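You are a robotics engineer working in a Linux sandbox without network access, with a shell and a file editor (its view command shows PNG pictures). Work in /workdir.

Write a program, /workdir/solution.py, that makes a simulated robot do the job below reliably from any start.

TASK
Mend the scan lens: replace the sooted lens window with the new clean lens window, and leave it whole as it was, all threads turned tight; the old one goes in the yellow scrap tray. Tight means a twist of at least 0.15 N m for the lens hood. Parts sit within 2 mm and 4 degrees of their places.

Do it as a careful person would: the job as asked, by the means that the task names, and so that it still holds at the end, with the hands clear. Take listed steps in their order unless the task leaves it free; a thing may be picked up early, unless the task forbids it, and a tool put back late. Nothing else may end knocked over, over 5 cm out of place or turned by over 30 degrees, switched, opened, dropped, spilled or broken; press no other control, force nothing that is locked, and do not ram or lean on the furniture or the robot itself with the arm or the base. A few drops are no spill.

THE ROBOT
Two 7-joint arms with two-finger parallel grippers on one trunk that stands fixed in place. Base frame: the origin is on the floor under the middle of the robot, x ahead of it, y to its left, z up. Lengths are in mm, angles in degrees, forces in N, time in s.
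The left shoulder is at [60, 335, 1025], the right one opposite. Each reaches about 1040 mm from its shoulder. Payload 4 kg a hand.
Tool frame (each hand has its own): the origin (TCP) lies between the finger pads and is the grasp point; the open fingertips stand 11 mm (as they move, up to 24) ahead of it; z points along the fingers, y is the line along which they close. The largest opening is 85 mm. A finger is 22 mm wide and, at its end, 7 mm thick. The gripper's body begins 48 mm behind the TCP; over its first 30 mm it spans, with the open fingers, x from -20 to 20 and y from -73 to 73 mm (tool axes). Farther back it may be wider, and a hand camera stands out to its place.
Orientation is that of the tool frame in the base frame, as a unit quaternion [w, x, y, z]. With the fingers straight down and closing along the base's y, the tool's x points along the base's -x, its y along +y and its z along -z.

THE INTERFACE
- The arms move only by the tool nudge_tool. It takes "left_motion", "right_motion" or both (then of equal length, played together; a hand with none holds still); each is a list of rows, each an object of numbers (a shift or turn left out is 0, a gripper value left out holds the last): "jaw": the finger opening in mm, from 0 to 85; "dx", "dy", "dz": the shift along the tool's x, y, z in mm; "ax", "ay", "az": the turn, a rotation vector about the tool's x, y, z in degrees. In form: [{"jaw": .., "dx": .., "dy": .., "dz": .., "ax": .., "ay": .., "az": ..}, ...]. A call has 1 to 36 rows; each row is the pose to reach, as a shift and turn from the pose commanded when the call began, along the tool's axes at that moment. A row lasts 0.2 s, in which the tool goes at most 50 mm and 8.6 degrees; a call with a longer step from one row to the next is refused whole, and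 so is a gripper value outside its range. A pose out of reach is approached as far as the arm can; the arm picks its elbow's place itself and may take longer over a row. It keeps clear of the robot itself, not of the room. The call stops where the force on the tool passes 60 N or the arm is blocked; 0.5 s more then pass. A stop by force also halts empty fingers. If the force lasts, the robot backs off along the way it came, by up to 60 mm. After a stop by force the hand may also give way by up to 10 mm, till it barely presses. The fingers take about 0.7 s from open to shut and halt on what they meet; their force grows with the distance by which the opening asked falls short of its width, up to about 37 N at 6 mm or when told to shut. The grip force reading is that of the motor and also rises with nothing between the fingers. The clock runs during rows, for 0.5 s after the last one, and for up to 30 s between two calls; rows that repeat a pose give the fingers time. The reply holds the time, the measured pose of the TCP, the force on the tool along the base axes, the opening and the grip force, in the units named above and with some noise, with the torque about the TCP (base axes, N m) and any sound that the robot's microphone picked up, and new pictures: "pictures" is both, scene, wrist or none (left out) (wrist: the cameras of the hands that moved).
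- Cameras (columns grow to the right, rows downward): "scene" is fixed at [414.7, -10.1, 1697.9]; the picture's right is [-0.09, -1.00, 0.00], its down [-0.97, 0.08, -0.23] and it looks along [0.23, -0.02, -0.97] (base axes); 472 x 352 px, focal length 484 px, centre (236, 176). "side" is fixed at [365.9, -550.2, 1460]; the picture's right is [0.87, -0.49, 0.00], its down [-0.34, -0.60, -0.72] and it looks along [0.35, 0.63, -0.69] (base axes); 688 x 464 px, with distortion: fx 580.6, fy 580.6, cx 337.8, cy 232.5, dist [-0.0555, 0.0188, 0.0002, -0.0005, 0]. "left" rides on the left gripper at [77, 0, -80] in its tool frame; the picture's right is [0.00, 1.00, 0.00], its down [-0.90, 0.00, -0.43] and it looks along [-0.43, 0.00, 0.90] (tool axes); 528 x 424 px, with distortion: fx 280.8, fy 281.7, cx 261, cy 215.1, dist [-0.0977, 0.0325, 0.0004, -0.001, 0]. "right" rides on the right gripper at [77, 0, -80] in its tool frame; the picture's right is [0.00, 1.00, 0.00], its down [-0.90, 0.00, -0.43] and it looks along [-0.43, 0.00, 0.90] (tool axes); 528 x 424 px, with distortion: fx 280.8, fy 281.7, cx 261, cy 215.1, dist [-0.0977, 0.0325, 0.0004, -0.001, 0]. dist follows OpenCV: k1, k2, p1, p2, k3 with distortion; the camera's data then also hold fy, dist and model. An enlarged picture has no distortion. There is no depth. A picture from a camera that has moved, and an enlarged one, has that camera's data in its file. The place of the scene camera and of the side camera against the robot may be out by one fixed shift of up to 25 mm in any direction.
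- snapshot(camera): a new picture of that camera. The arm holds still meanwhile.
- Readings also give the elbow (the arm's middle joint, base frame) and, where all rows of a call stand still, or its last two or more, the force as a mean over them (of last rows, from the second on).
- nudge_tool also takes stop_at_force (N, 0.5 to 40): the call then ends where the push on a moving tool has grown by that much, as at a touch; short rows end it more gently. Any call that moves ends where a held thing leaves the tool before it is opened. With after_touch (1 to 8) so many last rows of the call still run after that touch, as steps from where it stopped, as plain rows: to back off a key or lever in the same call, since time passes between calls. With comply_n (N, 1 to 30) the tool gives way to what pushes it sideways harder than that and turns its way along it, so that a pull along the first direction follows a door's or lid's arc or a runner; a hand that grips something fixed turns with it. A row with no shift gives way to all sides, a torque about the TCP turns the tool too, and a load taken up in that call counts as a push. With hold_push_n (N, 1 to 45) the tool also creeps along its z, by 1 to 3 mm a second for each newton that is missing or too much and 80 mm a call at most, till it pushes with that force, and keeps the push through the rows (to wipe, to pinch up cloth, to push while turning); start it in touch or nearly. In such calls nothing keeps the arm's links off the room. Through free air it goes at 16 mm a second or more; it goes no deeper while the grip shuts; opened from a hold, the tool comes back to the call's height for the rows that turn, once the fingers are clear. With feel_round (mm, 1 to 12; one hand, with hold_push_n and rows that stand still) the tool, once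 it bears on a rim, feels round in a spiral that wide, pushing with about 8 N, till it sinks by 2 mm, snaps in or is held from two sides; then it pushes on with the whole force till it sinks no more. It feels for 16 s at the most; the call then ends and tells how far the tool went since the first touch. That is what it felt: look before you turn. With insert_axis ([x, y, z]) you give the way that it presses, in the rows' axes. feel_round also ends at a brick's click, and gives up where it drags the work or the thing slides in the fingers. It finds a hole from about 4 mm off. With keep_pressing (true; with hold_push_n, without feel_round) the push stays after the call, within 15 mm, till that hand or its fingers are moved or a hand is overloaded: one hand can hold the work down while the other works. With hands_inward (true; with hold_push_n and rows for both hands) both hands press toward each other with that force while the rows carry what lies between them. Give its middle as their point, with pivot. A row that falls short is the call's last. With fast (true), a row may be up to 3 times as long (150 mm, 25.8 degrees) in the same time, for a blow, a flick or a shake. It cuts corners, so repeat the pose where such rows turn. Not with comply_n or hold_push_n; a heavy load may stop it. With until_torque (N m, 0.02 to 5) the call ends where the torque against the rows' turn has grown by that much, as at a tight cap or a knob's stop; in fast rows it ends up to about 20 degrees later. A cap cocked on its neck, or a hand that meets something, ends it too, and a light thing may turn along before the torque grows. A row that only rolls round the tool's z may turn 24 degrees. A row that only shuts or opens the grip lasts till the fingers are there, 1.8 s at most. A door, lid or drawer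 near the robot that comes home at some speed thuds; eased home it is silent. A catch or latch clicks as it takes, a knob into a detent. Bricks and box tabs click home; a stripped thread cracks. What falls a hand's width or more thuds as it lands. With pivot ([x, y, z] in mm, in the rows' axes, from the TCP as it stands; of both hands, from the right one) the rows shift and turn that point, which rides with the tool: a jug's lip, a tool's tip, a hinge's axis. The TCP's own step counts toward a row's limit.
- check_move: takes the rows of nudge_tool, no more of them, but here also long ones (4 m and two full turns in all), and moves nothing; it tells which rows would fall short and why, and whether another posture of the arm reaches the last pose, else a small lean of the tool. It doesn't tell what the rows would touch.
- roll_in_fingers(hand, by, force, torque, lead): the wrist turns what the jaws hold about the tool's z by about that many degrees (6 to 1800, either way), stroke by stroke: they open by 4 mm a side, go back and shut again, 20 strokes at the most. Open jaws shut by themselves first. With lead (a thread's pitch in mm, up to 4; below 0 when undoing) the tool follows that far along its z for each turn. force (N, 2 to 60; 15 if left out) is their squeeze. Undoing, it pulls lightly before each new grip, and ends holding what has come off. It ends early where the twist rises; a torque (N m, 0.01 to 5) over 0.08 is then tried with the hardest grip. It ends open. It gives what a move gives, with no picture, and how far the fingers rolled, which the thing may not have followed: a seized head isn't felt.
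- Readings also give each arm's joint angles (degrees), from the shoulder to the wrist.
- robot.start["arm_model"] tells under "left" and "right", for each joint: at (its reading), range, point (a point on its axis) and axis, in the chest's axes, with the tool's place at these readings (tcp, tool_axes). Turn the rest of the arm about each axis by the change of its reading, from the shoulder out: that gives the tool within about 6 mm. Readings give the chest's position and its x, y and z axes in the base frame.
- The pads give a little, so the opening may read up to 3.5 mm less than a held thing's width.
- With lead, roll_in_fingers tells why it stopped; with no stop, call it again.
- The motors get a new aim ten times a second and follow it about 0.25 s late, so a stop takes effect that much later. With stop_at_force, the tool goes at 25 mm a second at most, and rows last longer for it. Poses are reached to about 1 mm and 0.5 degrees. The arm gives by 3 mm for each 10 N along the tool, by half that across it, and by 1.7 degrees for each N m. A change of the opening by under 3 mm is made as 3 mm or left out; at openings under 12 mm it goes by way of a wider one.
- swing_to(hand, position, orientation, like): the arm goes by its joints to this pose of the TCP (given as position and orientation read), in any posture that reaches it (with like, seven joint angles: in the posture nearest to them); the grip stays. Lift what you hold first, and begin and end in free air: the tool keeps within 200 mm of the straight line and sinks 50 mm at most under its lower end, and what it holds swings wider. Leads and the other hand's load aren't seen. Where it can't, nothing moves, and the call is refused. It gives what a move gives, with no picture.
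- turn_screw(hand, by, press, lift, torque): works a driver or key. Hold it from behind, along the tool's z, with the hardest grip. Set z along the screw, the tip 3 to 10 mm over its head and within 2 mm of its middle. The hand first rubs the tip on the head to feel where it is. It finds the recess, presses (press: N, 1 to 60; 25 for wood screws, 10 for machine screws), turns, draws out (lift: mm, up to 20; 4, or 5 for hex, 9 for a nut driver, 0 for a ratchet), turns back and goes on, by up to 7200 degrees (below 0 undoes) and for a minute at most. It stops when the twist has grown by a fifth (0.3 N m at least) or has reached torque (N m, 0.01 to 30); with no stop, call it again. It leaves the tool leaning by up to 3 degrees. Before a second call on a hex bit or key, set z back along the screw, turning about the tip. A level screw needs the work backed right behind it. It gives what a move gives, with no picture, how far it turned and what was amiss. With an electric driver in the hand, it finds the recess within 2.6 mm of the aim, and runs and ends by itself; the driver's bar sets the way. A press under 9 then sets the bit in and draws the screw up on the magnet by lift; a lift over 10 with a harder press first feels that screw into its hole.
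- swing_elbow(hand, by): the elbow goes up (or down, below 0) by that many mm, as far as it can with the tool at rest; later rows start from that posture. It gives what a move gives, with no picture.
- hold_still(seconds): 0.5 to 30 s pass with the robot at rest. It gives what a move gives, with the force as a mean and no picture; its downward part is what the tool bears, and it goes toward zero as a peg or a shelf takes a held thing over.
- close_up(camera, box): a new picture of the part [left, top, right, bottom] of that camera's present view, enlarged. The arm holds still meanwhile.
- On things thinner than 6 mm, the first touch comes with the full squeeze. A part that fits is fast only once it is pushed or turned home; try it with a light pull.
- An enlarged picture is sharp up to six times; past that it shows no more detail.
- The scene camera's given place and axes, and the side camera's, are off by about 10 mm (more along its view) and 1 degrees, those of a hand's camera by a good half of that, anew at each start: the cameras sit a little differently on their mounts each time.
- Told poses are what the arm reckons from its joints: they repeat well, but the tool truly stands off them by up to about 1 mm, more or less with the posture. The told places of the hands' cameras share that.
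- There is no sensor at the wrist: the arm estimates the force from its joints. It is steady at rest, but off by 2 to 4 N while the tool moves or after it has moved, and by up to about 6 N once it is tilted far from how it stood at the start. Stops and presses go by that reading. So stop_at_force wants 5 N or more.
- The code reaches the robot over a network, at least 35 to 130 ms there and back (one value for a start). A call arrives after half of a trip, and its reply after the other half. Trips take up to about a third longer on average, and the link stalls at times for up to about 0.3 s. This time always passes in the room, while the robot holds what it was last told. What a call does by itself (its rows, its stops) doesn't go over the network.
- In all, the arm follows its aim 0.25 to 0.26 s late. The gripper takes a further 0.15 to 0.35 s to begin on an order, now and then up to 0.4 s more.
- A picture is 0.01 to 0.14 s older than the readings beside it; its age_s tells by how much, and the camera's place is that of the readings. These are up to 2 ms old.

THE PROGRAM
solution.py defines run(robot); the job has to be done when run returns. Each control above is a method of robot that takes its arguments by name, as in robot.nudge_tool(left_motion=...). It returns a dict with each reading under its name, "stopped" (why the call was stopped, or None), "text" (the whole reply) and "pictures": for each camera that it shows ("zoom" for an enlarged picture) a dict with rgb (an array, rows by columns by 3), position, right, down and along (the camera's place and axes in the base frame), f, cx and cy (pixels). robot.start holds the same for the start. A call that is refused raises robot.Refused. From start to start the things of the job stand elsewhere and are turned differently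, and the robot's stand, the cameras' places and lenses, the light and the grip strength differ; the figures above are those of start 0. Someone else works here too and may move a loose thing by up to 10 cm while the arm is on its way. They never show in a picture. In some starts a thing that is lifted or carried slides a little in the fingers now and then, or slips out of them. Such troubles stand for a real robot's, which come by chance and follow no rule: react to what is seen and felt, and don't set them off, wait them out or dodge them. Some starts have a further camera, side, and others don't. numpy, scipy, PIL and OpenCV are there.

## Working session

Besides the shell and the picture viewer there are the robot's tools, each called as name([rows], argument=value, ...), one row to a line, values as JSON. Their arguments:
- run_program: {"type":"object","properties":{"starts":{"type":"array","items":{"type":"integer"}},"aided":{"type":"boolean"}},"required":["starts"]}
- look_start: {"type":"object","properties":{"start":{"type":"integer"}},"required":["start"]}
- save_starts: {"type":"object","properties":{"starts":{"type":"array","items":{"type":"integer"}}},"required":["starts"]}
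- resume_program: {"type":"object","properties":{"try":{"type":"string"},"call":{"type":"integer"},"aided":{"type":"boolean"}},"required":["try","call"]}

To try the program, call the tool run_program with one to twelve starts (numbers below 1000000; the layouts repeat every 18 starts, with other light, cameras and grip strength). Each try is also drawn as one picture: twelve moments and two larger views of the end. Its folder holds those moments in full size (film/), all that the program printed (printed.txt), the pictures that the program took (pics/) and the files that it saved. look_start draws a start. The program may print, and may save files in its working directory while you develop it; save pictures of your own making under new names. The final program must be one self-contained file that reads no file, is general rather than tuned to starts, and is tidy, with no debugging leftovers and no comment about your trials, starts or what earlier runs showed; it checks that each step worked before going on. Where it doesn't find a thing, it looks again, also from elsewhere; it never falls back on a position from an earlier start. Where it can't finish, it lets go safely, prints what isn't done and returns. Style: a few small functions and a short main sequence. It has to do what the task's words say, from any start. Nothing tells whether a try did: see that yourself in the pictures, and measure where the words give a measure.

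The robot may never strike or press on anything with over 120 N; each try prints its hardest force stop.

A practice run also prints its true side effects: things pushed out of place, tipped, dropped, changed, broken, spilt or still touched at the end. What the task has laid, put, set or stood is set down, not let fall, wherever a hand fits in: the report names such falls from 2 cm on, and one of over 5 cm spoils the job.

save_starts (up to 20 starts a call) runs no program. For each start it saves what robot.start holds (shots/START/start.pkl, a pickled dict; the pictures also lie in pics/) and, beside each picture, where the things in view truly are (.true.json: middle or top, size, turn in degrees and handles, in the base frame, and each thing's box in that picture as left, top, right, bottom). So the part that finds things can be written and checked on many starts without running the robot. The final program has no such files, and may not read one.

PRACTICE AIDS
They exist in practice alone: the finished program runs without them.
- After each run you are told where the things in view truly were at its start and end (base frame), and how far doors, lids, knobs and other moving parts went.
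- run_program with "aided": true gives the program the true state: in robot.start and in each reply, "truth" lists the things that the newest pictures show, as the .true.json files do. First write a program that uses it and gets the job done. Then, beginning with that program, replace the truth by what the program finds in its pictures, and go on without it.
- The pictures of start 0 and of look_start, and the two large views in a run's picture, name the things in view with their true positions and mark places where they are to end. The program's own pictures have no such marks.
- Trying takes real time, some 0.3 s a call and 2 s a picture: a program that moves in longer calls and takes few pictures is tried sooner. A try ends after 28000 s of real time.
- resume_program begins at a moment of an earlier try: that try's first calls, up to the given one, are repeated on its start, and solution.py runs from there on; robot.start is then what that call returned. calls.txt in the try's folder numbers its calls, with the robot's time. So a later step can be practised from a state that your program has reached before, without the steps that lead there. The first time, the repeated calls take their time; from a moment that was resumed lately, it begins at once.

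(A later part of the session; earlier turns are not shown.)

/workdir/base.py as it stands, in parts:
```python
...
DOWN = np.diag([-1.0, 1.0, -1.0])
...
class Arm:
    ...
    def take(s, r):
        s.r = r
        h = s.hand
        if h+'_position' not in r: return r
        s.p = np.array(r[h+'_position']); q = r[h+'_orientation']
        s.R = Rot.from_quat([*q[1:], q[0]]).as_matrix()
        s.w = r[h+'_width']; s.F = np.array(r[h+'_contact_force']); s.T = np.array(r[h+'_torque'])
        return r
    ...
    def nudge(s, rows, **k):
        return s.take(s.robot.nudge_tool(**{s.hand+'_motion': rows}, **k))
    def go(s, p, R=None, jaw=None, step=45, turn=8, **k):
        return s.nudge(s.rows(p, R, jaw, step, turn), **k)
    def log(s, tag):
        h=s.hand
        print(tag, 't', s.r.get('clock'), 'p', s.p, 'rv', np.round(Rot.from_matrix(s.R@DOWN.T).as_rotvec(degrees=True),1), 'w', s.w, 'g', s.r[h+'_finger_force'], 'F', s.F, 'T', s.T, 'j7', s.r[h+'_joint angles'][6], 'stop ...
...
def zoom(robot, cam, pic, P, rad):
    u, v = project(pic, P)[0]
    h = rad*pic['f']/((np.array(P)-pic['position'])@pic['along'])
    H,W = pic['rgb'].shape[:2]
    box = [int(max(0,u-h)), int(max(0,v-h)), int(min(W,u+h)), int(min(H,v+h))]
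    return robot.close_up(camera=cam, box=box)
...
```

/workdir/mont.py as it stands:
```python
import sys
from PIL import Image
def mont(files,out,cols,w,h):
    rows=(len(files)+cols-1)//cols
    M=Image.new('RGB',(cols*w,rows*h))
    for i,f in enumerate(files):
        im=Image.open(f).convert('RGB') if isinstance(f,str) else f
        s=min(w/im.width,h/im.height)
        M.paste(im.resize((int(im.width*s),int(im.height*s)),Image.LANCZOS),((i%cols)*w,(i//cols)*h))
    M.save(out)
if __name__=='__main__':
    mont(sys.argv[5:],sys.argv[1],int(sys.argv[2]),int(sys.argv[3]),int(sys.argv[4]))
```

View /workdir/pics/m.png

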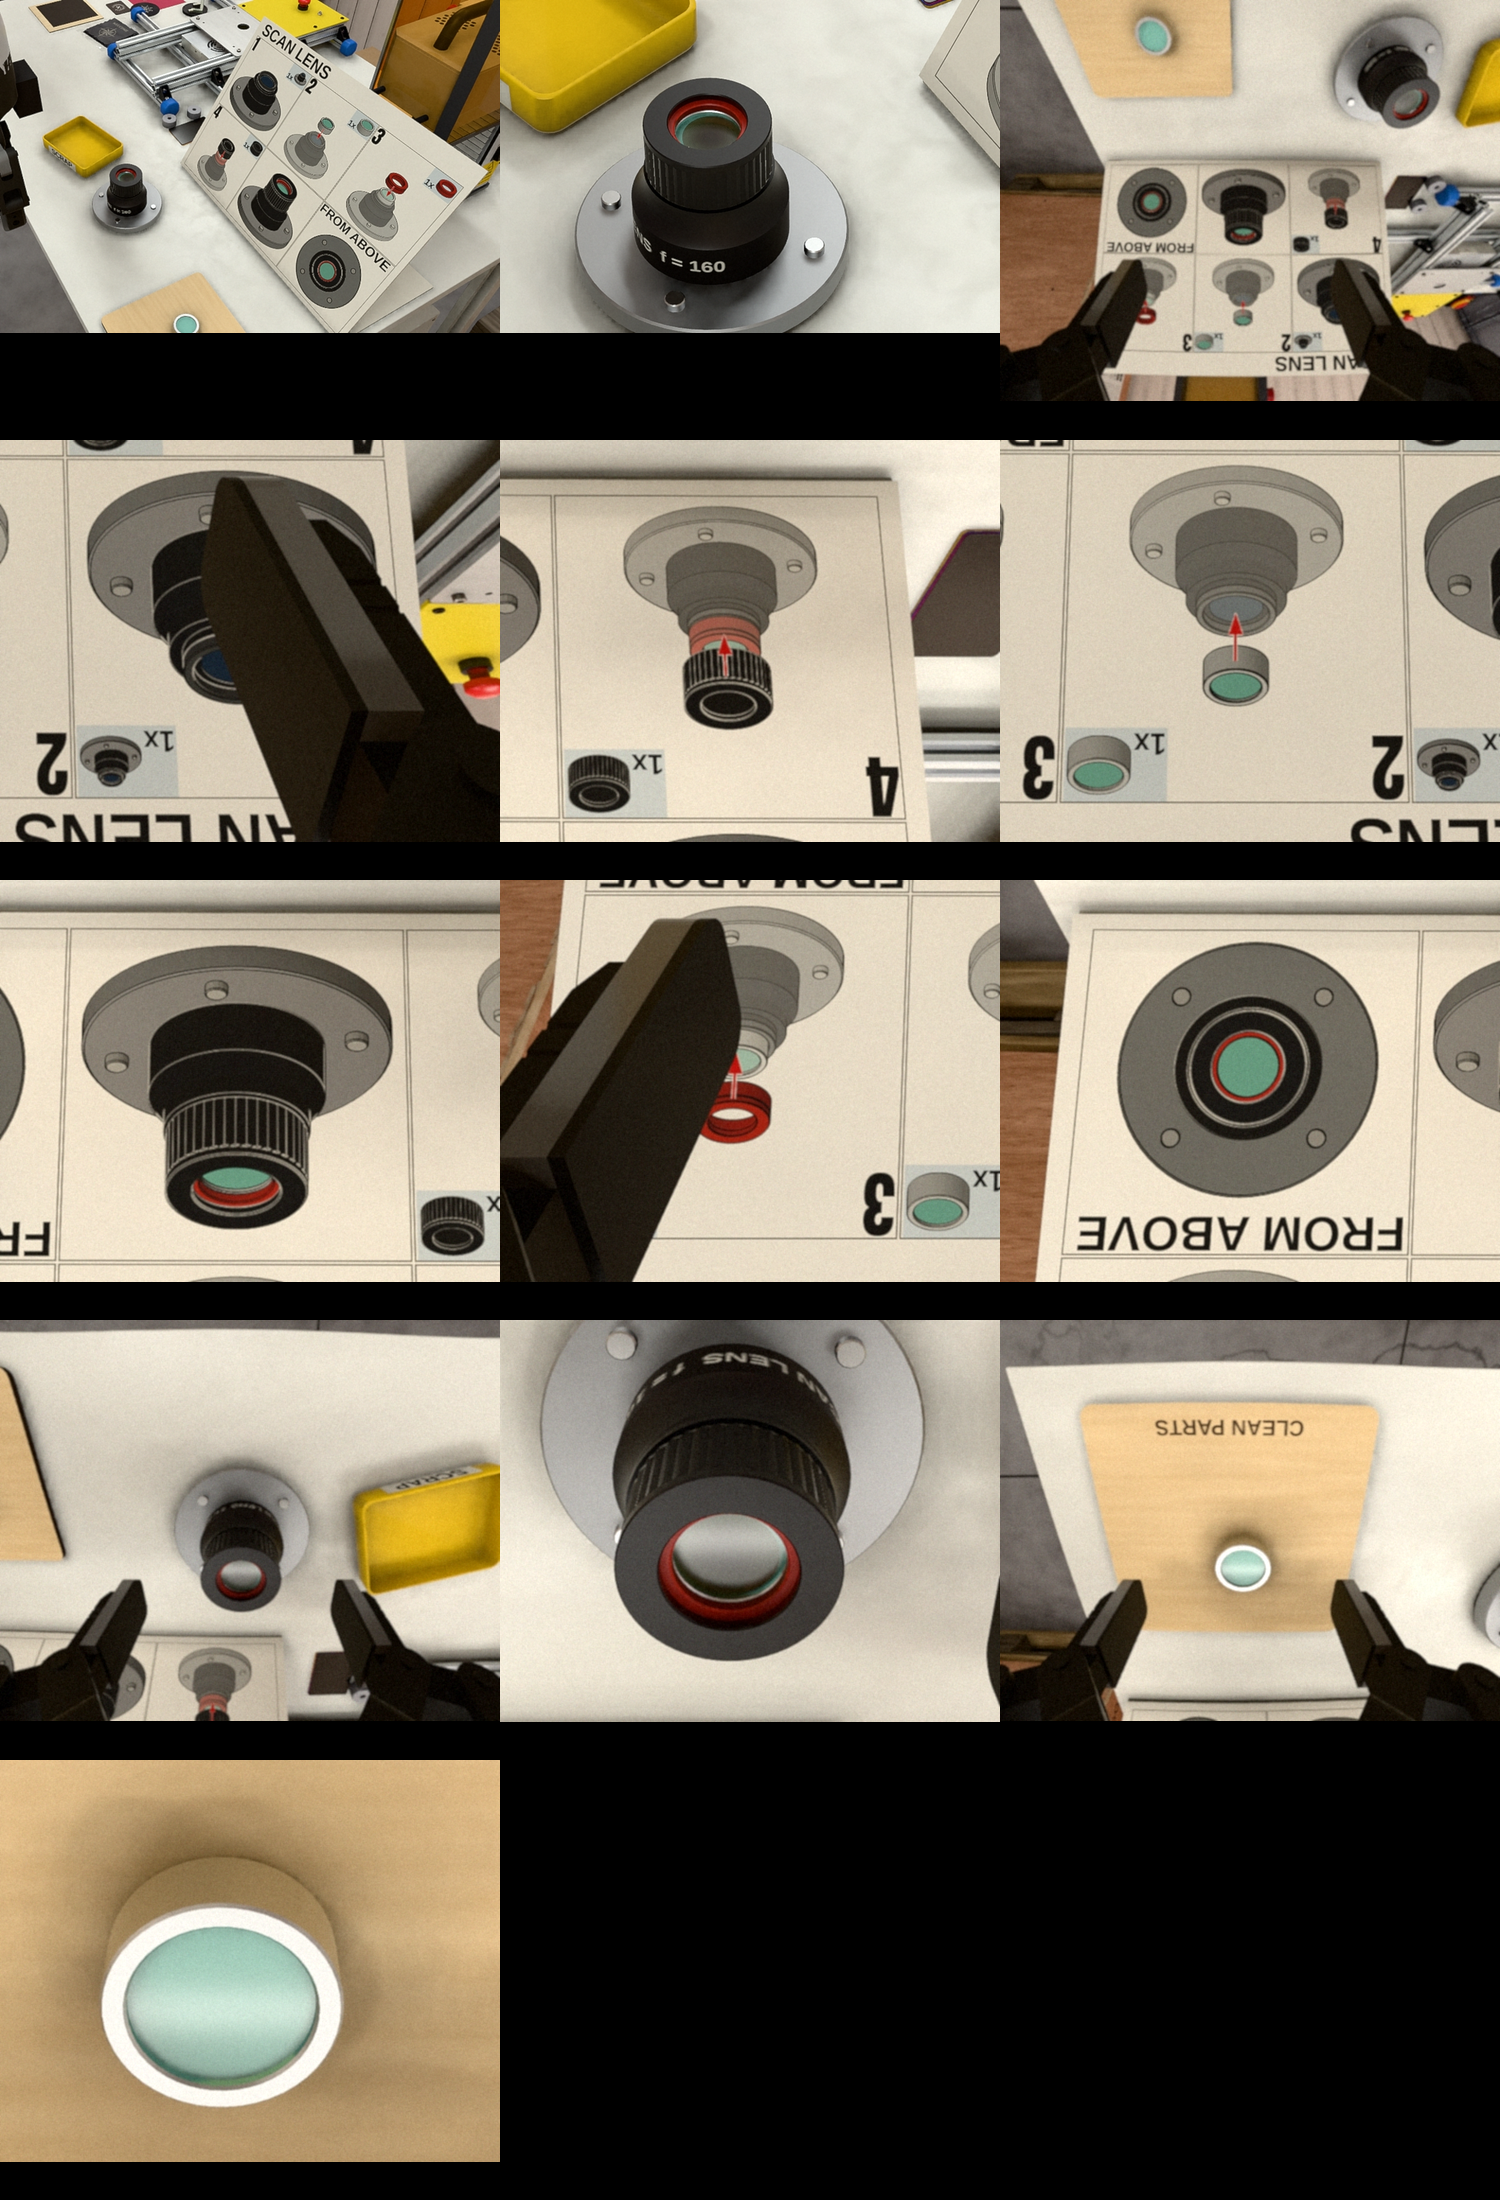

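```bash
cd /workdir; cat >> base.py <<'E'
def tr(robot, cam='right'):
    r = robot.snapshot(camera=cam)
    for t in r.get('truth', []):
        if t['name'] in ('scan lens','clean lens window','window collar','lens hood','sooted lens window'):
            print('     ', t['name'], t['centre'], t['yaw'], t['tilt'], t['foot_top_z'])
    return r['pictures'][cam]
def extra(r):
    print('   >>', [l for l in r['text'].split('\n') if not l.startswith(('left_','right_','chest','clock'))], [k for k in r if not k.startswith(('left_','right_','chest','clock'))])
E
cat > e2.py <<'E'
def run(robot):
    A = Arm(robot, 'right')
    L = np.array([659,24,0.])
    Z = np.array([0,0,1.])
    A.go(L+900*Z, DOWN, jaw=75); A.log('above')
    A.go(L+850*Z, DOWN); A.log('above')
    A.go(L+820*Z, DOWN, stop_at_force=8); A.log('at')
    pic=tr(robot); zoom(robot,'right',pic,L+815*Z,45)
    A.nudge([{'jaw':50}]); A.log('grip')
    pic=tr(robot); zoom(robot,'right',pic,L+815*Z,45)
    for i in range(6):
        r = A.take(robot.roll_in_fingers(hand='right', by=-240, force=30, lead=-1.5, torque=0.8)); A.log('roll'); extra(r)
        pic=tr(robot)
        if A.w<57: break
    zoom(robot,'side',robot.start['pictures']['side'],L+800*Z,70)
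E
cat base.py e2.py > solution.py
```

```text
(no output)
```

run_program(starts=[0], aided=true)

```text
start 0: the program ran to its end; ended at 134 s after 19 calls; force stops 0; side effects: lens hood is still touched; picture: runs/003_start0/film.png
truly, at the start (base frame, mm): scan lens middle [659.0, 24.0, 770.0], turned -92.0 degrees; clean lens window middle [619.0, -230.0, 753.0], turned -103.0 degrees; window collar middle [659.0, 24.0, 808.0], turned -92.0 degrees; lens hood middle [659.0, 24.0, 806.0], turned -92.0 degrees; sooted lens window middle [659.0, 24.0, 803.0], turned -92.0 degrees; lens scrap top [653.0, 195.0, 744.0], turned -75.0 degrees; yellow scrap tray middle [653.0, 195.0, 753.0], turned -75.0 degrees; lens parts board middle [606.0, -238.0, 743.0], turned -90.0 degrees
truly, at the end (base frame, mm): scan lens middle [659.0, 24.0, 770.0], turned -92.0 degrees; clean lens window middle [619.0, -230.0, 753.0], turned -103.0 degrees; window collar middle [659.0, 24.0, 808.0], turned -91.0 degrees; lens hood middle [659.0, 23.0, 813.0], turned -85.0 degrees; sooted lens window middle [659.0, 24.0, 803.0], turned -91.0 degrees; lens scrap top [653.0, 195.0, 744.0], turned -75.0 degrees; yellow scrap tray middle [653.0, 195.0, 753.0], turned -75.0 degrees; grey spacer middle [838.0, 184.0, 748.0], turned -90.0 degrees; metal card middle [868.0, 140.0, 740.0], turned -90.0 degrees; metal card middle [869.0, 141.0, 743.0], turned -90.0 degrees; metal card middle [869.0, 141.0, 742.0], turned -90.0 degrees; metal card middle [869.0, 141.0, 741.0], turned -91.0 degrees; scan lens leaflet middle [890.0, -140.0, 873.0], turned -90.0 degrees; lens parts board middle [606.0, -238.0, 743.0], turned -90.0 degrees; grey spacer middle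 [897.0, 184.0, 748.0], turned -90.0 degrees; filter plug middle [770.0, -341.0, 628.0], turned 0.0 degrees
9.0, 24.0, 806.0] 147.0 0 [793.0, 819.0]
      sooted lens window [659.0, 24.0, 803.0] -91.0 0 [796.0, 811.0]
roll t 67.0 p [658.7  24.2 822. ] rv [  1.1   0.1 -59.5] w 68.1 g 0.0 F [-0.8  0.2  1.3] T [-0.18 -0.1   0.03] j7 84.2 stop None
   >> ['fingers rolled: -240.0', 'strokes: 3'] ['stopped', 'text', 'fingers rolled', 'strokes', 'truth', 'pictures']
      scan lens [659.0, 24.0, 770.0] -92.0 0 [740.0, 801.0]
      clean lens window [619.0, -230.0, 753.0] -103.0 0 [746.0, 761.0]
      window collar [659.0, 24.0, 808.0] -91.0 0 [801.0, 815.0]
      lens hood [659.0, 24.0, 807.0] 26.0 0 [794.0, 820.0]
      sooted lens window [659.0, 24.0, 803.0] -91.0 0 [796.0, 811.0]
roll t 89.5 p [658.6  23.9 822.9] rv [ 0.2 -0.5  0.7] w 68.1 g 0.1 F [ 0.2 -0.4  0.3] T [ 0.07  0.18 -0.08] j7 141.8 stop None
   >> ['fingers rolled: -240.0', 'strokes: 2'] ['stopped', 'text', 'fingers rolled', 'strokes', 'truth', 'pictures']
      scan lens [659.0, 24.0, 770.0] -92.0 0 [740.0, 801.0]
      clean lens window [619.0, -230.0, 753.0] -103.0 0 [746.0, 761.0]
      window collar [659.0, 24.0, 808.0] -91.0 0 [801.0, 815.0]
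      lens hood [659.0, 24.0, 808.0] -95.0 0 [795.0, 821.0]
      sooted lens window [659.0, 24.0, 803.0] -91.0 0 [796.0, 811.0]
roll t 125.1 p [659.   24.3 823.8] rv [ 1.000e-01  1.000e-01 -1.193e+02] w 68.1 g 0.1 F [-0.8 -0.2 -0.2] T [-0.07 -0.19 -0.06] j7 28.2 stop None
   >> ['fingers rolled: -240.0', 'strokes: 3'] ['stopped', 'text', 'fingers rolled', 'strokes', 'truth', 'pictures']
      scan lens [659.0, 24.0, 770.0] -92.0 0 [740.0, 801.0]
      clean lens window [619.0, -230.0, 753.0] -103.0 0 [746.0, 761.0]
      window collar [659.0, 24.0, 808.0] -91.0 0 [801.0, 815.0]
      lens hood [659.0, 24.0, 808.0] 145.0 0 [795.0, 821.0]
      sooted lens window [659.0, 24.0, 803.0] -91.0 0 [796.0, 811.0]
roll t 133.8 p [658.5  23.7 828.6] rv [ 0.  -0.1 10.7] w 53.6 g 36.7 F [ 0.1 -0.9  0.4] T [ 0.09  0.07 -0.1 ] j7 152.5 stop it has come off its thread and is still held
   >> ['fingers rolled: -130.0', 'strokes: 2', 'stopped: it has come off its thread and is still held'] ['stopped', 'text', 'fingers rolled', 'strokes', 'truth', 'pictures']
      scan lens [659.0, 24.0, 770.0] -92.0 0 [740.0, 801.0]
      clean lens window [619.0, -230.0, 753.0] -103.0 0 [746.0, 761.0]
      window collar [659.0, 24.0, 808.0] -91.0 0 [801.0, 815.0]
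      lens hood [659.0, 23.0, 813.0] -85.0 0 [800.0, 826.0]
      sooted lens window [659.0, 24.0, 803.0] -91.0 0 [796.0, 811.0]
```

```bash
cd /workdir; R=runs/003_start0; grep -v -e 'scan lens' -e 'lens window' -e collar $R/printed.txt | head -20; cat $R/calls.txt | tr '\n' ';'; ls $R/pics/*.png | tr '\n' ' '; python3 mont.py pics/m.png 3 500 400 $(ls $R/pics/*.png | sed -n '5,8p;14,15p')
```

```text
above t 2.3 p [658.3  24.8 900.7] rv [0.  0.  0.1] w 75.1 g 0.0 F [ 0.4 -1.1  0.7] T [0.11 0.21 0.02] j7 142.8 stop None
above t 3.3 p [659.5  23.7 848.6] rv [ 0.  -0.1  0. ] w 75.1 g 0.1 F [ 0.1 -0.7  1. ] T [0.29 0.07 0.04] j7 140.7 stop None
at t 5.1 p [658.5  23.2 821. ] rv [ 0.  -0.1  0. ] w 75.1 g 0.0 F [ 0.7 -0.2  0.6] T [ 0.    0.14 -0.04] j7 139.8 stop None
      lens hood [659.0, 24.0, 806.0] -92.0 0 [793.0, 819.0]
grip t 6.8 p [658.5  23.9 820.7] rv [0.1 0.5 0. ] w 54.1 g 17.4 F [ 0.6 -0.5  0.7] T [0.06 0.07 0.07] j7 140.3 stop None
      lens hood [659.0, 24.0, 806.0] -92.0 0 [793.0, 819.0]
roll t 42.0 p [658.9  24.2 821.5] rv [   0.4    0.3 -119.7] w 68.1 g 0.1 F [ 0.4 -0.1  0. ] T [ 0.03  0.15 -0.1 ] j7 26.4 stop None
   >> ['fingers rolled: -240.0', 'strokes: 3'] ['stopped', 'text', 'fingers rolled', 'strokes', 'truth', 'pictures']
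      lens hood [659.0, 24.0, 806.0] 147.0 0 [793.0, 819.0]
roll t 67.0 p [658.7  24.2 822. ] rv [  1.1   0.1 -59.5] w 68.1 g 0.0 F [-0.8  0.2  1.3] T [-0.18 -0.1   0.03] j7 84.2 stop None
   >> ['fingers rolled: -240.0', 'strokes: 3'] ['stopped', 'text', 'fingers rolled', 'strokes', 'truth', 'pictures']
      lens hood [659.0, 24.0, 807.0] 26.0 0 [794.0, 820.0]
roll t 89.5 p [658.6  23.9 822.9] rv [ 0.2 -0.5  0.7] w 68.1 g 0.1 F [ 0.2 -0.4  0.3] T [ 0.07  0.18 -0.08] j7 141.8 stop None
   >> ['fingers rolled: -240.0', 'strokes: 2'] ['stopped', 'text', 'fingers rolled', 'strokes', 'truth', 'pictures']
      lens hood [659.0, 24.0, 808.0] -95.0 0 [795.0, 821.0]
roll t 125.1 p [659.   24.3 823.8] rv [ 1.000e-01  1.000e-01 -1.193e+02] w 68.1 g 0.1 F [-0.8 -0.2 -0.2] T [-0.07 -0.19 -0.06] j7 28.2 stop None
   >> ['fingers rolled: -240.0', 'strokes: 3'] ['stopped', 'text', 'fingers rolled', 'strokes', 'truth', 'pictures']
      lens hood [659.0, 24.0, 808.0] 145.0 0 [795.0, 821.0]
roll t 133.8 p [658.5  23.7 828.6] rv [ 0.  -0.1 10.7] w 53.6 g 36.7 F [ 0.1 -0.9  0.4] T [ 0.09  0.07 -0.1 ] j7 152.5 stop it has come off its thread and is still held
   >> ['fingers rolled: -130.0', 'strokes: 2', 'stopped: it has come off its thread and is still held'] ['stopped', 'text', 'fingers rolled', 'strokes', 'truth', 'pictures']
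1 2.3 s nudge_tool;2 3.3 s nudge_tool;3 5.1 s nudge_tool;4 5.2 s snapshot;5 5.2 s close_up;6 6.8 s nudge_tool;7 6.9 s snapshot;8 6.9 s close_up;9 42.0 s roll_in_fingers;10 42.1 s snapshot;11 67.0 s roll_in_fingers;12 67.1 s snapshot;13 89.5 s roll_in_fingers;14 89.5 s snapshot;15 125.1 s roll_in_fingers;16 125.1 s snapshot;17 133.8 s roll_in_fingers;18 133.8 s snapshot;19 133.9 s close_up;runs/003_start0/pics/000_left.png runs/003_start0/pics/000_right.png runs/003_start0/pics/000_scene.png runs/003_start0/pics/000_side.png runs/003_start0/pics/005_right.png runs/003_start0/pics/006_zoom.png runs/003_start0/pics/008_right.png runs/003_start0/pics/009_zoom.png runs/003_start0/pics/012_right.png runs/003_start0/pics/015_right.png runs/003_start0/pics/018_right.png runs/003_start0/pics/021_right.png runs/003_start0/pics/024_right.png runs/003_start0/pics/025_zoom.png 
```

View /workdir/pics/m.png

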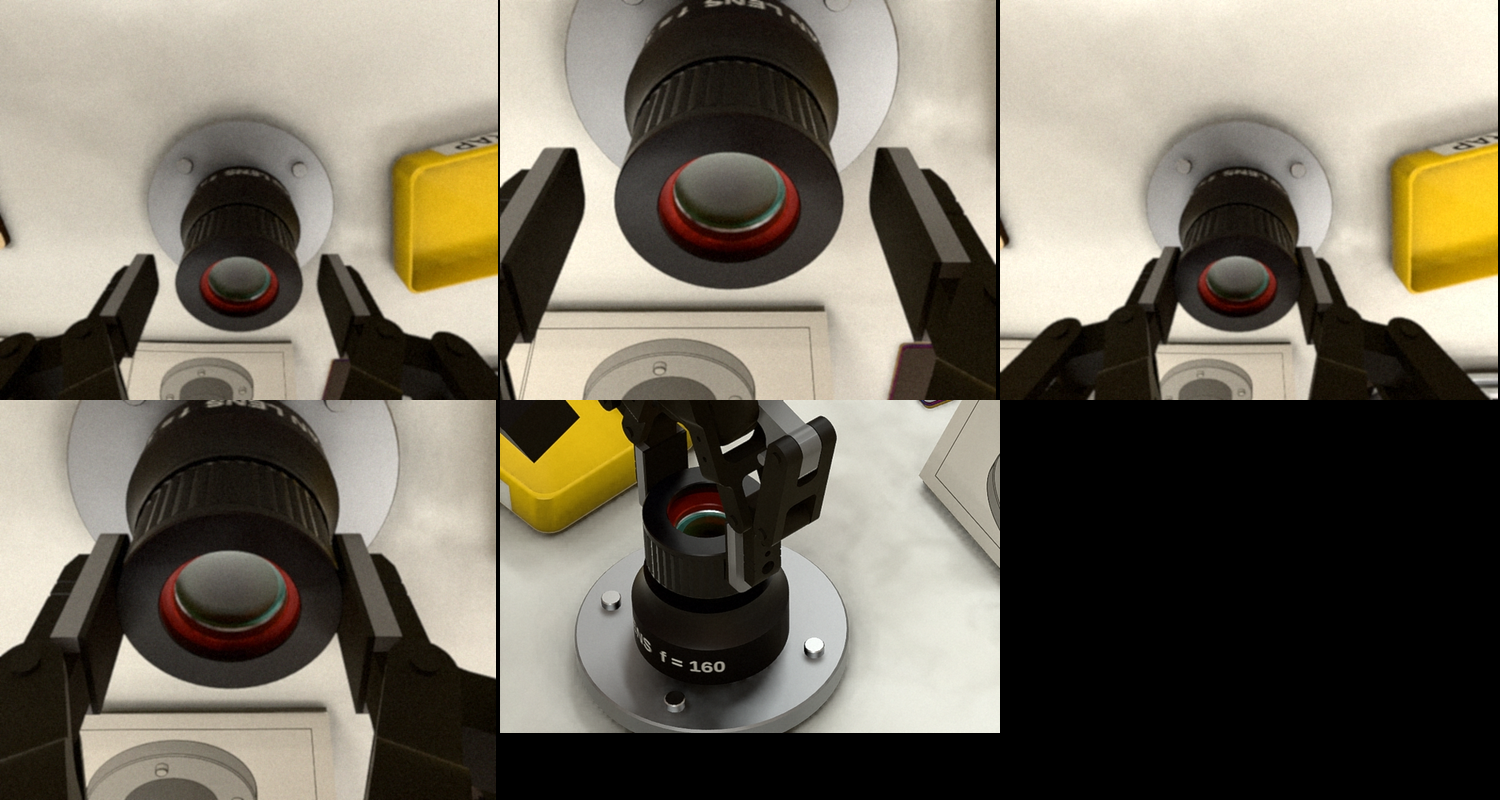

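```bash
cd /workdir; cat > e3.py <<'E'
def run(robot):
    A = Arm(robot, 'right')
    A.take(robot.hold_still(seconds=0.5))
    side = robot.snapshot(camera='side')['pictures']['side']
    L = np.array([659,24,0.]); H = np.array([590,-90,0.]); C=np.array([690,-100,0.])
    Z = np.array([0,0,1.])
    A.nudge([{'dz':-5*i} for i in range(1,7)]); A.log('up')
    pic=tr(robot); zoom(robot,'right',pic,L+815*Z,55)
    A.go(H+858*Z, DOWN, step=25); A.go(H+780*Z, DOWN,step=25)
    A.go(H+755*Z, DOWN, step=2, stop_at_force=6); A.log('hood down'); extra(A.r)
    A.nudge([{'jaw':72}]); A.go(H+860*Z, DOWN)
    A.go(L+860*Z, DOWN, jaw=62)
    pic=tr(robot); zoom(robot,'right',pic,L+805*Z,40); zoom(robot,'side',side,L+800*Z,50)
    A.go(L+826*Z, DOWN, stop_at_force=8); A.log('at collar')
    A.nudge([{'jaw':30}]); A.log('grip')
    pic=tr(robot); zoom(robot,'right',pic,L+808*Z,40); zoom(robot,'side',side,L+800*Z,50)
    for i in range(4):
        A.nudge([{'dz':-2},{'dz':-4},{'dz':-4},{'dz':-4}]); A.log('up')
    A.go(L+858*Z, DOWN,step=10)
    pic=tr(robot); zoom(robot,'right',pic,L+820*Z,50)
    A.go(C+858*Z, DOWN, step=25); A.go(C+775*Z, DOWN,step=25)
    A.go(C+755*Z, DOWN, step=2, stop_at_force=6); A.log('collar down')
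    A.nudge([{'jaw':62}]); A.go(C+860*Z, DOWN)
    A.go(L+860*Z, DOWN, jaw=54)
    pic=tr(robot); zoom(robot,'right',pic,L+805*Z,40); zoom(robot,'side',side,L+800*Z,50)
    A.go(L+826*Z, DOWN, stop_at_force=8); A.log('at window')
    A.nudge([{'jaw':20}]); A.log('grip')
    pic=tr(robot); zoom(robot,'right',pic,L+808*Z,40); zoom(robot,'side',side,L+800*Z,50)
    for i in range(3):
        A.nudge([{'dz':-2},{'dz':-4},{'dz':-4},{'dz':-4}]); A.log('up')
    A.go(L+858*Z, DOWN,step=10)
    pic=tr(robot); zoom(robot,'right',pic,L+815*Z,50); zoom(robot,'side',side,L+800*Z,50)
    for i in range(5):
        A.nudge([{'dz':0}]); A.log('zero')
    for i in range(6):
        A.nudge([{'dx':0.3}]); A.log('dx .3')
    for i in range(6):
        A.nudge([{'dy':0.3}]); A.log('dy .3')
    for i in range(3):
        A.take(robot.hold_still(seconds=1)); A.log('still')
E
cat base.py e3.py > solution.py
```

```text
(no output)
```

resume_program(try="003_start0", call=17, aided=true)

```text
start 0: the program ran to its end; ended at 192 s after 67 calls; force stops 0; side effects: lens window old is still touched; picture: runs/004_start0/film.png
truly, at the start (base frame, mm): scan lens middle [659.0, 24.0, 770.0], turned -92.0 degrees; clean lens window middle [619.0, -230.0, 753.0], turned -103.0 degrees; window collar middle [659.0, 24.0, 808.0], turned -92.0 degrees; lens hood middle [659.0, 24.0, 806.0], turned -92.0 degrees; sooted lens window middle [659.0, 24.0, 803.0], turned -92.0 degrees; lens scrap top [653.0, 195.0, 744.0], turned -75.0 degrees; yellow scrap tray middle [653.0, 195.0, 753.0], turned -75.0 degrees; lens parts board middle [606.0, -238.0, 743.0], turned -90.0 degrees
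truly, at the end (base frame, mm): scan lens middle [659.0, 24.0, 770.0], turned -92.0 degrees; clean lens window middle [619.0, -230.0, 753.0], turned -103.0 degrees; window collar middle [690.0, -100.0, 747.0], turned -91.0 degrees; lens hood middle [591.0, -90.0, 753.0], turned -96.0 degrees; sooted lens window middle [657.0, 26.0, 835.0], turned -92.0 degrees; lens scrap top [653.0, 195.0, 744.0], turned -75.0 degrees; yellow scrap tray middle [653.0, 195.0, 753.0], turned -75.0 degrees; grey spacer middle [838.0, 184.0, 748.0], turned -90.0 degrees; metal card middle [869.0, 141.0, 743.0], turned -90.0 degrees; metal card middle [868.0, 140.0, 740.0], turned -90.0 degrees; metal card middle [869.0, 141.0, 742.0], turned -90.0 degrees; scan lens leaflet middle [890.0, -140.0, 873.0], turned -90.0 degrees; lens parts board middle [606.0, -238.0, 743.0], turned -90.0 degrees; grey spacer middle [897.0, 184.0, 748.0], turned -90.0 degrees
truly, parts that move: amber laser shield slides from 0 (shut) to 165 (open) mm: 165 at the start, 165 to 165 on the way, 165 at the end
] T [-0.02  0.    0.04] j7 142.3 stop None
zero t 176.0 p [658.3  24.  858.1] rv [ 0.2 -0.2 -0.3] w 35.9 g 36.9 F [-0.6  0.2 -1.3] T [-0.03 -0.02  0.03] j7 142.3 stop None
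zero t 176.8 p [658.3  24.  858.1] rv [ 0.2 -0.2 -0.3] w 35.9 g 36.6 F [-0.5  0.  -1.3] T [-0.01  0.    0.03] j7 142.3 stop None
zero t 177.5 p [658.3  24.  858.1] rv [ 0.2 -0.2 -0.3] w 35.9 g 37.0 F [-0.5  0.2 -1.3] T [-0.03 -0.01  0.04] j7 142.3 stop None
zero t 178.3 p [658.3  24.  858.1] rv [ 0.2 -0.2 -0.3] w 35.9 g 36.8 F [-0.5  0.  -1. ] T [-0.01 -0.01  0.04] j7 142.3 stop None
dx .3 t 179.1 p [658.3  24.  858.1] rv [ 0.2 -0.2 -0.3] w 35.9 g 36.6 F [-0.3  0.3 -1.2] T [-0.04  0.03  0.04] j7 142.3 stop None
dx .3 t 179.8 p [658.3  24.  858.1] rv [ 0.2 -0.2 -0.3] w 35.9 g 37.0 F [-0.5  0.1 -1.1] T [-0.02  0.    0.03] j7 142.3 stop None
dx .3 t 180.6 p [658.3  24.  858.1] rv [ 0.2 -0.2 -0.3] w 35.9 g 36.4 F [-0.4  0.1 -1.2] T [-0.02  0.01  0.03] j7 142.3 stop None
dx .3 t 181.4 p [657.3  24.  857.9] rv [ 0.2 -0.2 -0.3] w 35.9 g 36.5 F [ 0.   0.2 -0.8] T [-0.07  0.07  0.03] j7 142.2 stop None
dx .3 t 182.1 p [657.3  24.  857.9] rv [ 0.2 -0.2 -0.3] w 35.9 g 36.6 F [-0.1  0.2 -0.5] T [-0.05  0.07  0.05] j7 142.2 stop None
dx .3 t 182.9 p [657.3  24.1 857.9] rv [ 0.2 -0.2 -0.3] w 35.9 g 36.4 F [ 0.   0.3 -0.6] T [-0.08  0.07  0.04] j7 142.2 stop None
dy .3 t 183.7 p [657.3  24.1 857.9] rv [ 0.2 -0.2 -0.3] w 35.9 g 37.2 F [ 0.   0.4 -0.7] T [-0.07  0.08  0.05] j7 142.2 stop None
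dy .3 t 184.4 p [657.3  24.1 857.9] rv [ 0.2 -0.2 -0.3] w 35.9 g 36.6 F [-0.1  0.3 -0.7] T [-0.07  0.07  0.04] j7 142.2 stop None
dy .3 t 185.2 p [656.4  25.1 858.1] rv [ 0.1 -0.2 -0.3] w 35.9 g 36.4 F [ 0.5 -0.3 -0.3] T [0.05 0.1  0.03] j7 142.0 stop None
dy .3 t 185.9 p [656.5  24.9 858.2] rv [ 0.2 -0.2 -0.3] w 35.9 g 36.2 F [ 0.7 -0.2 -0.3] T [0.03 0.13 0.04] j7 142.0 stop None
dy .3 t 186.7 p [656.5  24.9 858.1] rv [ 0.2 -0.2 -0.3] w 35.9 g 37.3 F [ 0.3 -0.3 -0.2] T [0.05 0.08 0.04] j7 142.0 stop None
dy .3 t 187.5 p [656.4  26.3 857.9] rv [ 0.2 -0.2 -0.3] w 35.9 g 36.8 F [-0.5 -0.4 -0.3] T [ 0.06 -0.05  0.01] j7 142.0 stop None
still t 189.0 p [656.5  26.1 857.9] rv [ 0.2 -0.2 -0.3] w 35.9 g 36.9 F [-0.5 -0.5 -0.6] T [ 0.08 -0.05  0.01] j7 142.0 stop None
still t 190.6 p [656.5  26.1 857.9] rv [ 0.2 -0.2 -0.3] w 35.9 g 36.3 F [-0.3 -0.3 -0.6] T [ 0.05 -0.02  0.01] j7 142.0 stop None
still t 192.1 p [656.5  26.1 857.9] rv [ 0.2 -0.2 -0.3] w 35.9 g 37.0 F [-0.5 -0.4 -0.5] T [ 0.07 -0.03  0.02] j7 142.0 stop None
```

```bash
cd /workdir; R=$(ls -d runs/* | tail -1); echo $R; grep -v -e 'scan lens' -e 'clean lens window' $R/printed.txt | head -44;  python3 mont.py pics/m.png 4 480 385 $(ls $R/pics/*zoom.png)
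```

```text
runs/004_start0
up t 136.7 p [658.8  24.2 859.4] rv [ 0.  -0.1 10.8] w 53.6 g 36.6 F [-0.1  0.  -0.4] T [-0.01  0.09 -0.08] j7 153.3 stop None
      window collar [659.0, 24.0, 808.0] -91.0 0 [801.0, 815.0]
      lens hood [659.0, 24.0, 844.0] -85.0 0 [831.0, 857.0]
      sooted lens window [659.0, 24.0, 803.0] -91.0 0 [796.0, 811.0]
hood down t 142.2 p [590.9 -89.9 768.6] rv [-0.1 -0.2  0. ] w 53.6 g 36.5 F [-0.9 -0.3  0.8] T [ 0.11 -0.21  0.08] j7 138.6 stop stopped in row 8 (right hand): the force on the tool changed by as much as was asked; the commanded pose now lies on the row's line, as far along as the tool got
   >> ["right joints allow a turn about the tool's z of: [360.0, -50.0]", "stopped in row 8 (right hand): the force on the tool changed by as much as was asked; the commanded pose now lies on the row's line, as far along as the tool got"] ['stopped', 'text', "right joints allow a turn about the tool's z of", 'stopped in row 8 (right hand)', 'truth', 'pictures']
      window collar [659.0, 24.0, 808.0] -91.0 0 [801.0, 815.0]
      lens hood [591.0, -90.0, 753.0] -96.0 0 [740.0, 766.0]
      sooted lens window [659.0, 24.0, 803.0] -91.0 0 [796.0, 811.0]
at collar t 148.0 p [659.1  24.  826.9] rv [-0.1  0.1  0. ] w 61.9 g 0.1 F [ 0.4 -0.5 -0.2] T [-0.05  0.22 -0.02] j7 142.1 stop None
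grip t 149.3 p [659.1  24.  826.9] rv [-0.1  0.1  0. ] w 43.7 g 36.3 F [ 0.2 -0.5  0. ] T [-0.05  0.17 -0.04] j7 142.1 stop None
      window collar [659.0, 24.0, 808.0] -91.0 0 [801.0, 815.0]
      lens hood [591.0, -90.0, 753.0] -96.0 0 [740.0, 766.0]
      sooted lens window [659.0, 24.0, 803.0] -91.0 0 [796.0, 811.0]
up t 150.9 p [659.4  23.9 830.2] rv [-0.1  0.1  0. ] w 43.7 g 36.7 F [-0.8 -1.  -1. ] T [ 0.11 -0.1  -0.06] j7 142.3 stop None
up t 152.3 p [659.4  23.8 834.9] rv [-0.1  0.1  0. ] w 43.7 g 36.8 F [-1.  -0.6 -0.4] T [0.11 0.01 0.  ] j7 142.4 stop None
up t 153.7 p [659.2  23.7 838.6] rv [-0.1  0.1  0. ] w 43.7 g 37.0 F [-0.5 -0.1 -0.8] T [0.12 0.13 0.  ] j7 142.5 stop None
up t 155.0 p [659.2  24.4 842.5] rv [-0.1  0.1  0. ] w 43.7 g 36.7 F [-0.8 -1.1 -0.5] T [ 0.29 -0.02 -0.08] j7 142.5 stop None
      window collar [659.0, 24.0, 839.0] -91.0 0 [833.0, 846.0]
      lens hood [591.0, -90.0, 753.0] -96.0 0 [740.0, 766.0]
      sooted lens window [659.0, 24.0, 803.0] -91.0 0 [796.0, 811.0]
collar down t 161.7 p [690.6 -99.3 765.2] rv [ 0.1 -0.1  0. ] w 43.7 g 36.6 F [-0.6 -1.   0.5] T [ 0.09 -0.12 -0.08] j7 148.9 stop stopped in row 9 (right hand): the force on the tool changed by as much as was asked; the commanded pose now lies on the row's line, as far along as the tool got
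      window collar [690.0, -100.0, 747.0] -91.0 0 [740.0, 753.0]
      lens hood [591.0, -90.0, 753.0] -96.0 0 [740.0, 766.0]
      sooted lens window [659.0, 24.0, 803.0] -91.0 0 [796.0, 811.0]
at window t 167.4 p [658.7  24.5 825.2] rv [ 0.2  0.3 -0.3] w 54.3 g 0.1 F [-0.5 -0.7  0.5] T [ 0.07  0.03 -0.04] j7 142.0 stop None
grip t 168.6 p [658.8  24.3 826.2] rv [0.2 0.2 0.2] w 35.9 g 36.8 F [-0.8 -2.   1.3] T [ 0.14 -0.06 -0.03] j7 142.4 stop None
      window collar [690.0, -100.0, 747.0] -91.0 0 [740.0, 753.0]
      lens hood [591.0, -90.0, 753.0] -96.0 0 [740.0, 766.0]
      sooted lens window [659.0, 24.0, 804.0] -91.0 0 [796.0, 811.0]
up t 170.2 p [659.2  24.6 830. ] rv [0.3 0.3 0.2] w 35.9 g 36.3 F [-1.4 -0.6  0.6] T [ 0.18  0.01 -0.01] j7 142.6 stop None
up t 171.5 p [659.2  25.2 833.9] rv [0.2 0.3 0.2] w 35.9 g 36.9 F [-0.8 -0.8  0. ] T [ 0.14  0.04 -0.04] j7 142.7 stop None
up t 172.9 p [659.3  24.7 837.8] rv [0.2 0.3 0.2] w 35.9 g 36.8 F [-0.6  0.1 -0.2] T [ 0.01 -0.02 -0.09] j7 142.8 stop None
      window collar [690.0, -100.0, 747.0] -91.0 0 [740.0, 753.0]
      lens hood [591.0, -90.0, 753.0] -96.0 0 [740.0, 766.0]
      sooted lens window [658.0, 24.0, 836.0] -92.0 1 [828.0, 844.0]
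zero t 175.2 p [658.3  24.  858. ] rv [ 0.2 -0.2 -0.3] w 35.9 g 36.8 F [-0.4  0.2 -1.3] T [-0.02  0.    0.04] j7 142.3 stop None
zero t 176.0 p [658.3  24.  858.1] rv [ 0.2 -0.2 -0.3] w 35.9 g 36.9 F [-0.6  0.2 -1.3] T [-0.03 -0.02  0.03] j7 142.3 stop None
zero t 176.8 p [658.3  24.  858.1] rv [ 0.2 -0.2 -0.3] w 35.9 g 36.6 F [-0.5  0.  -1.3] T [-0.01  0.    0.03] j7 142.3 stop None
zero t 177.5 p [658.3  24.  858.1] rv [ 0.2 -0.2 -0.3] w 35.9 g 37.0 F [-0.5  0.2 -1.3] T [-0.03 -0.01  0.04] j7 142.3 stop None
zero t 178.3 p [658.3  24.  858.1] rv [ 0.2 -0.2 -0.3] w 35.9 g 36.8 F [-0.5  0.  -1. ] T [-0.01 -0.01  0.04] j7 142.3 stop None
dx .3 t 179.1 p [658.3  24.  858.1] rv [ 0.2 -0.2 -0.3] w 35.9 g 36.6 F [-0.3  0.3 -1.2] T [-0.04  0.03  0.04] j7 142.3 stop None
dx .3 t 179.8 p [658.3  24.  858.1] rv [ 0.2 -0.2 -0.3] w 35.9 g 37.0 F [-0.5  0.1 -1.1] T [-0.02  0.    0.03] j7 142.3 stop None
dx .3 t 180.6 p [658.3  24.  858.1] rv [ 0.2 -0.2 -0.3] w 35.9 g 36.4 F [-0.4  0.1 -1.2] T [-0.02  0.01  0.03] j7 142.3 stop None
```

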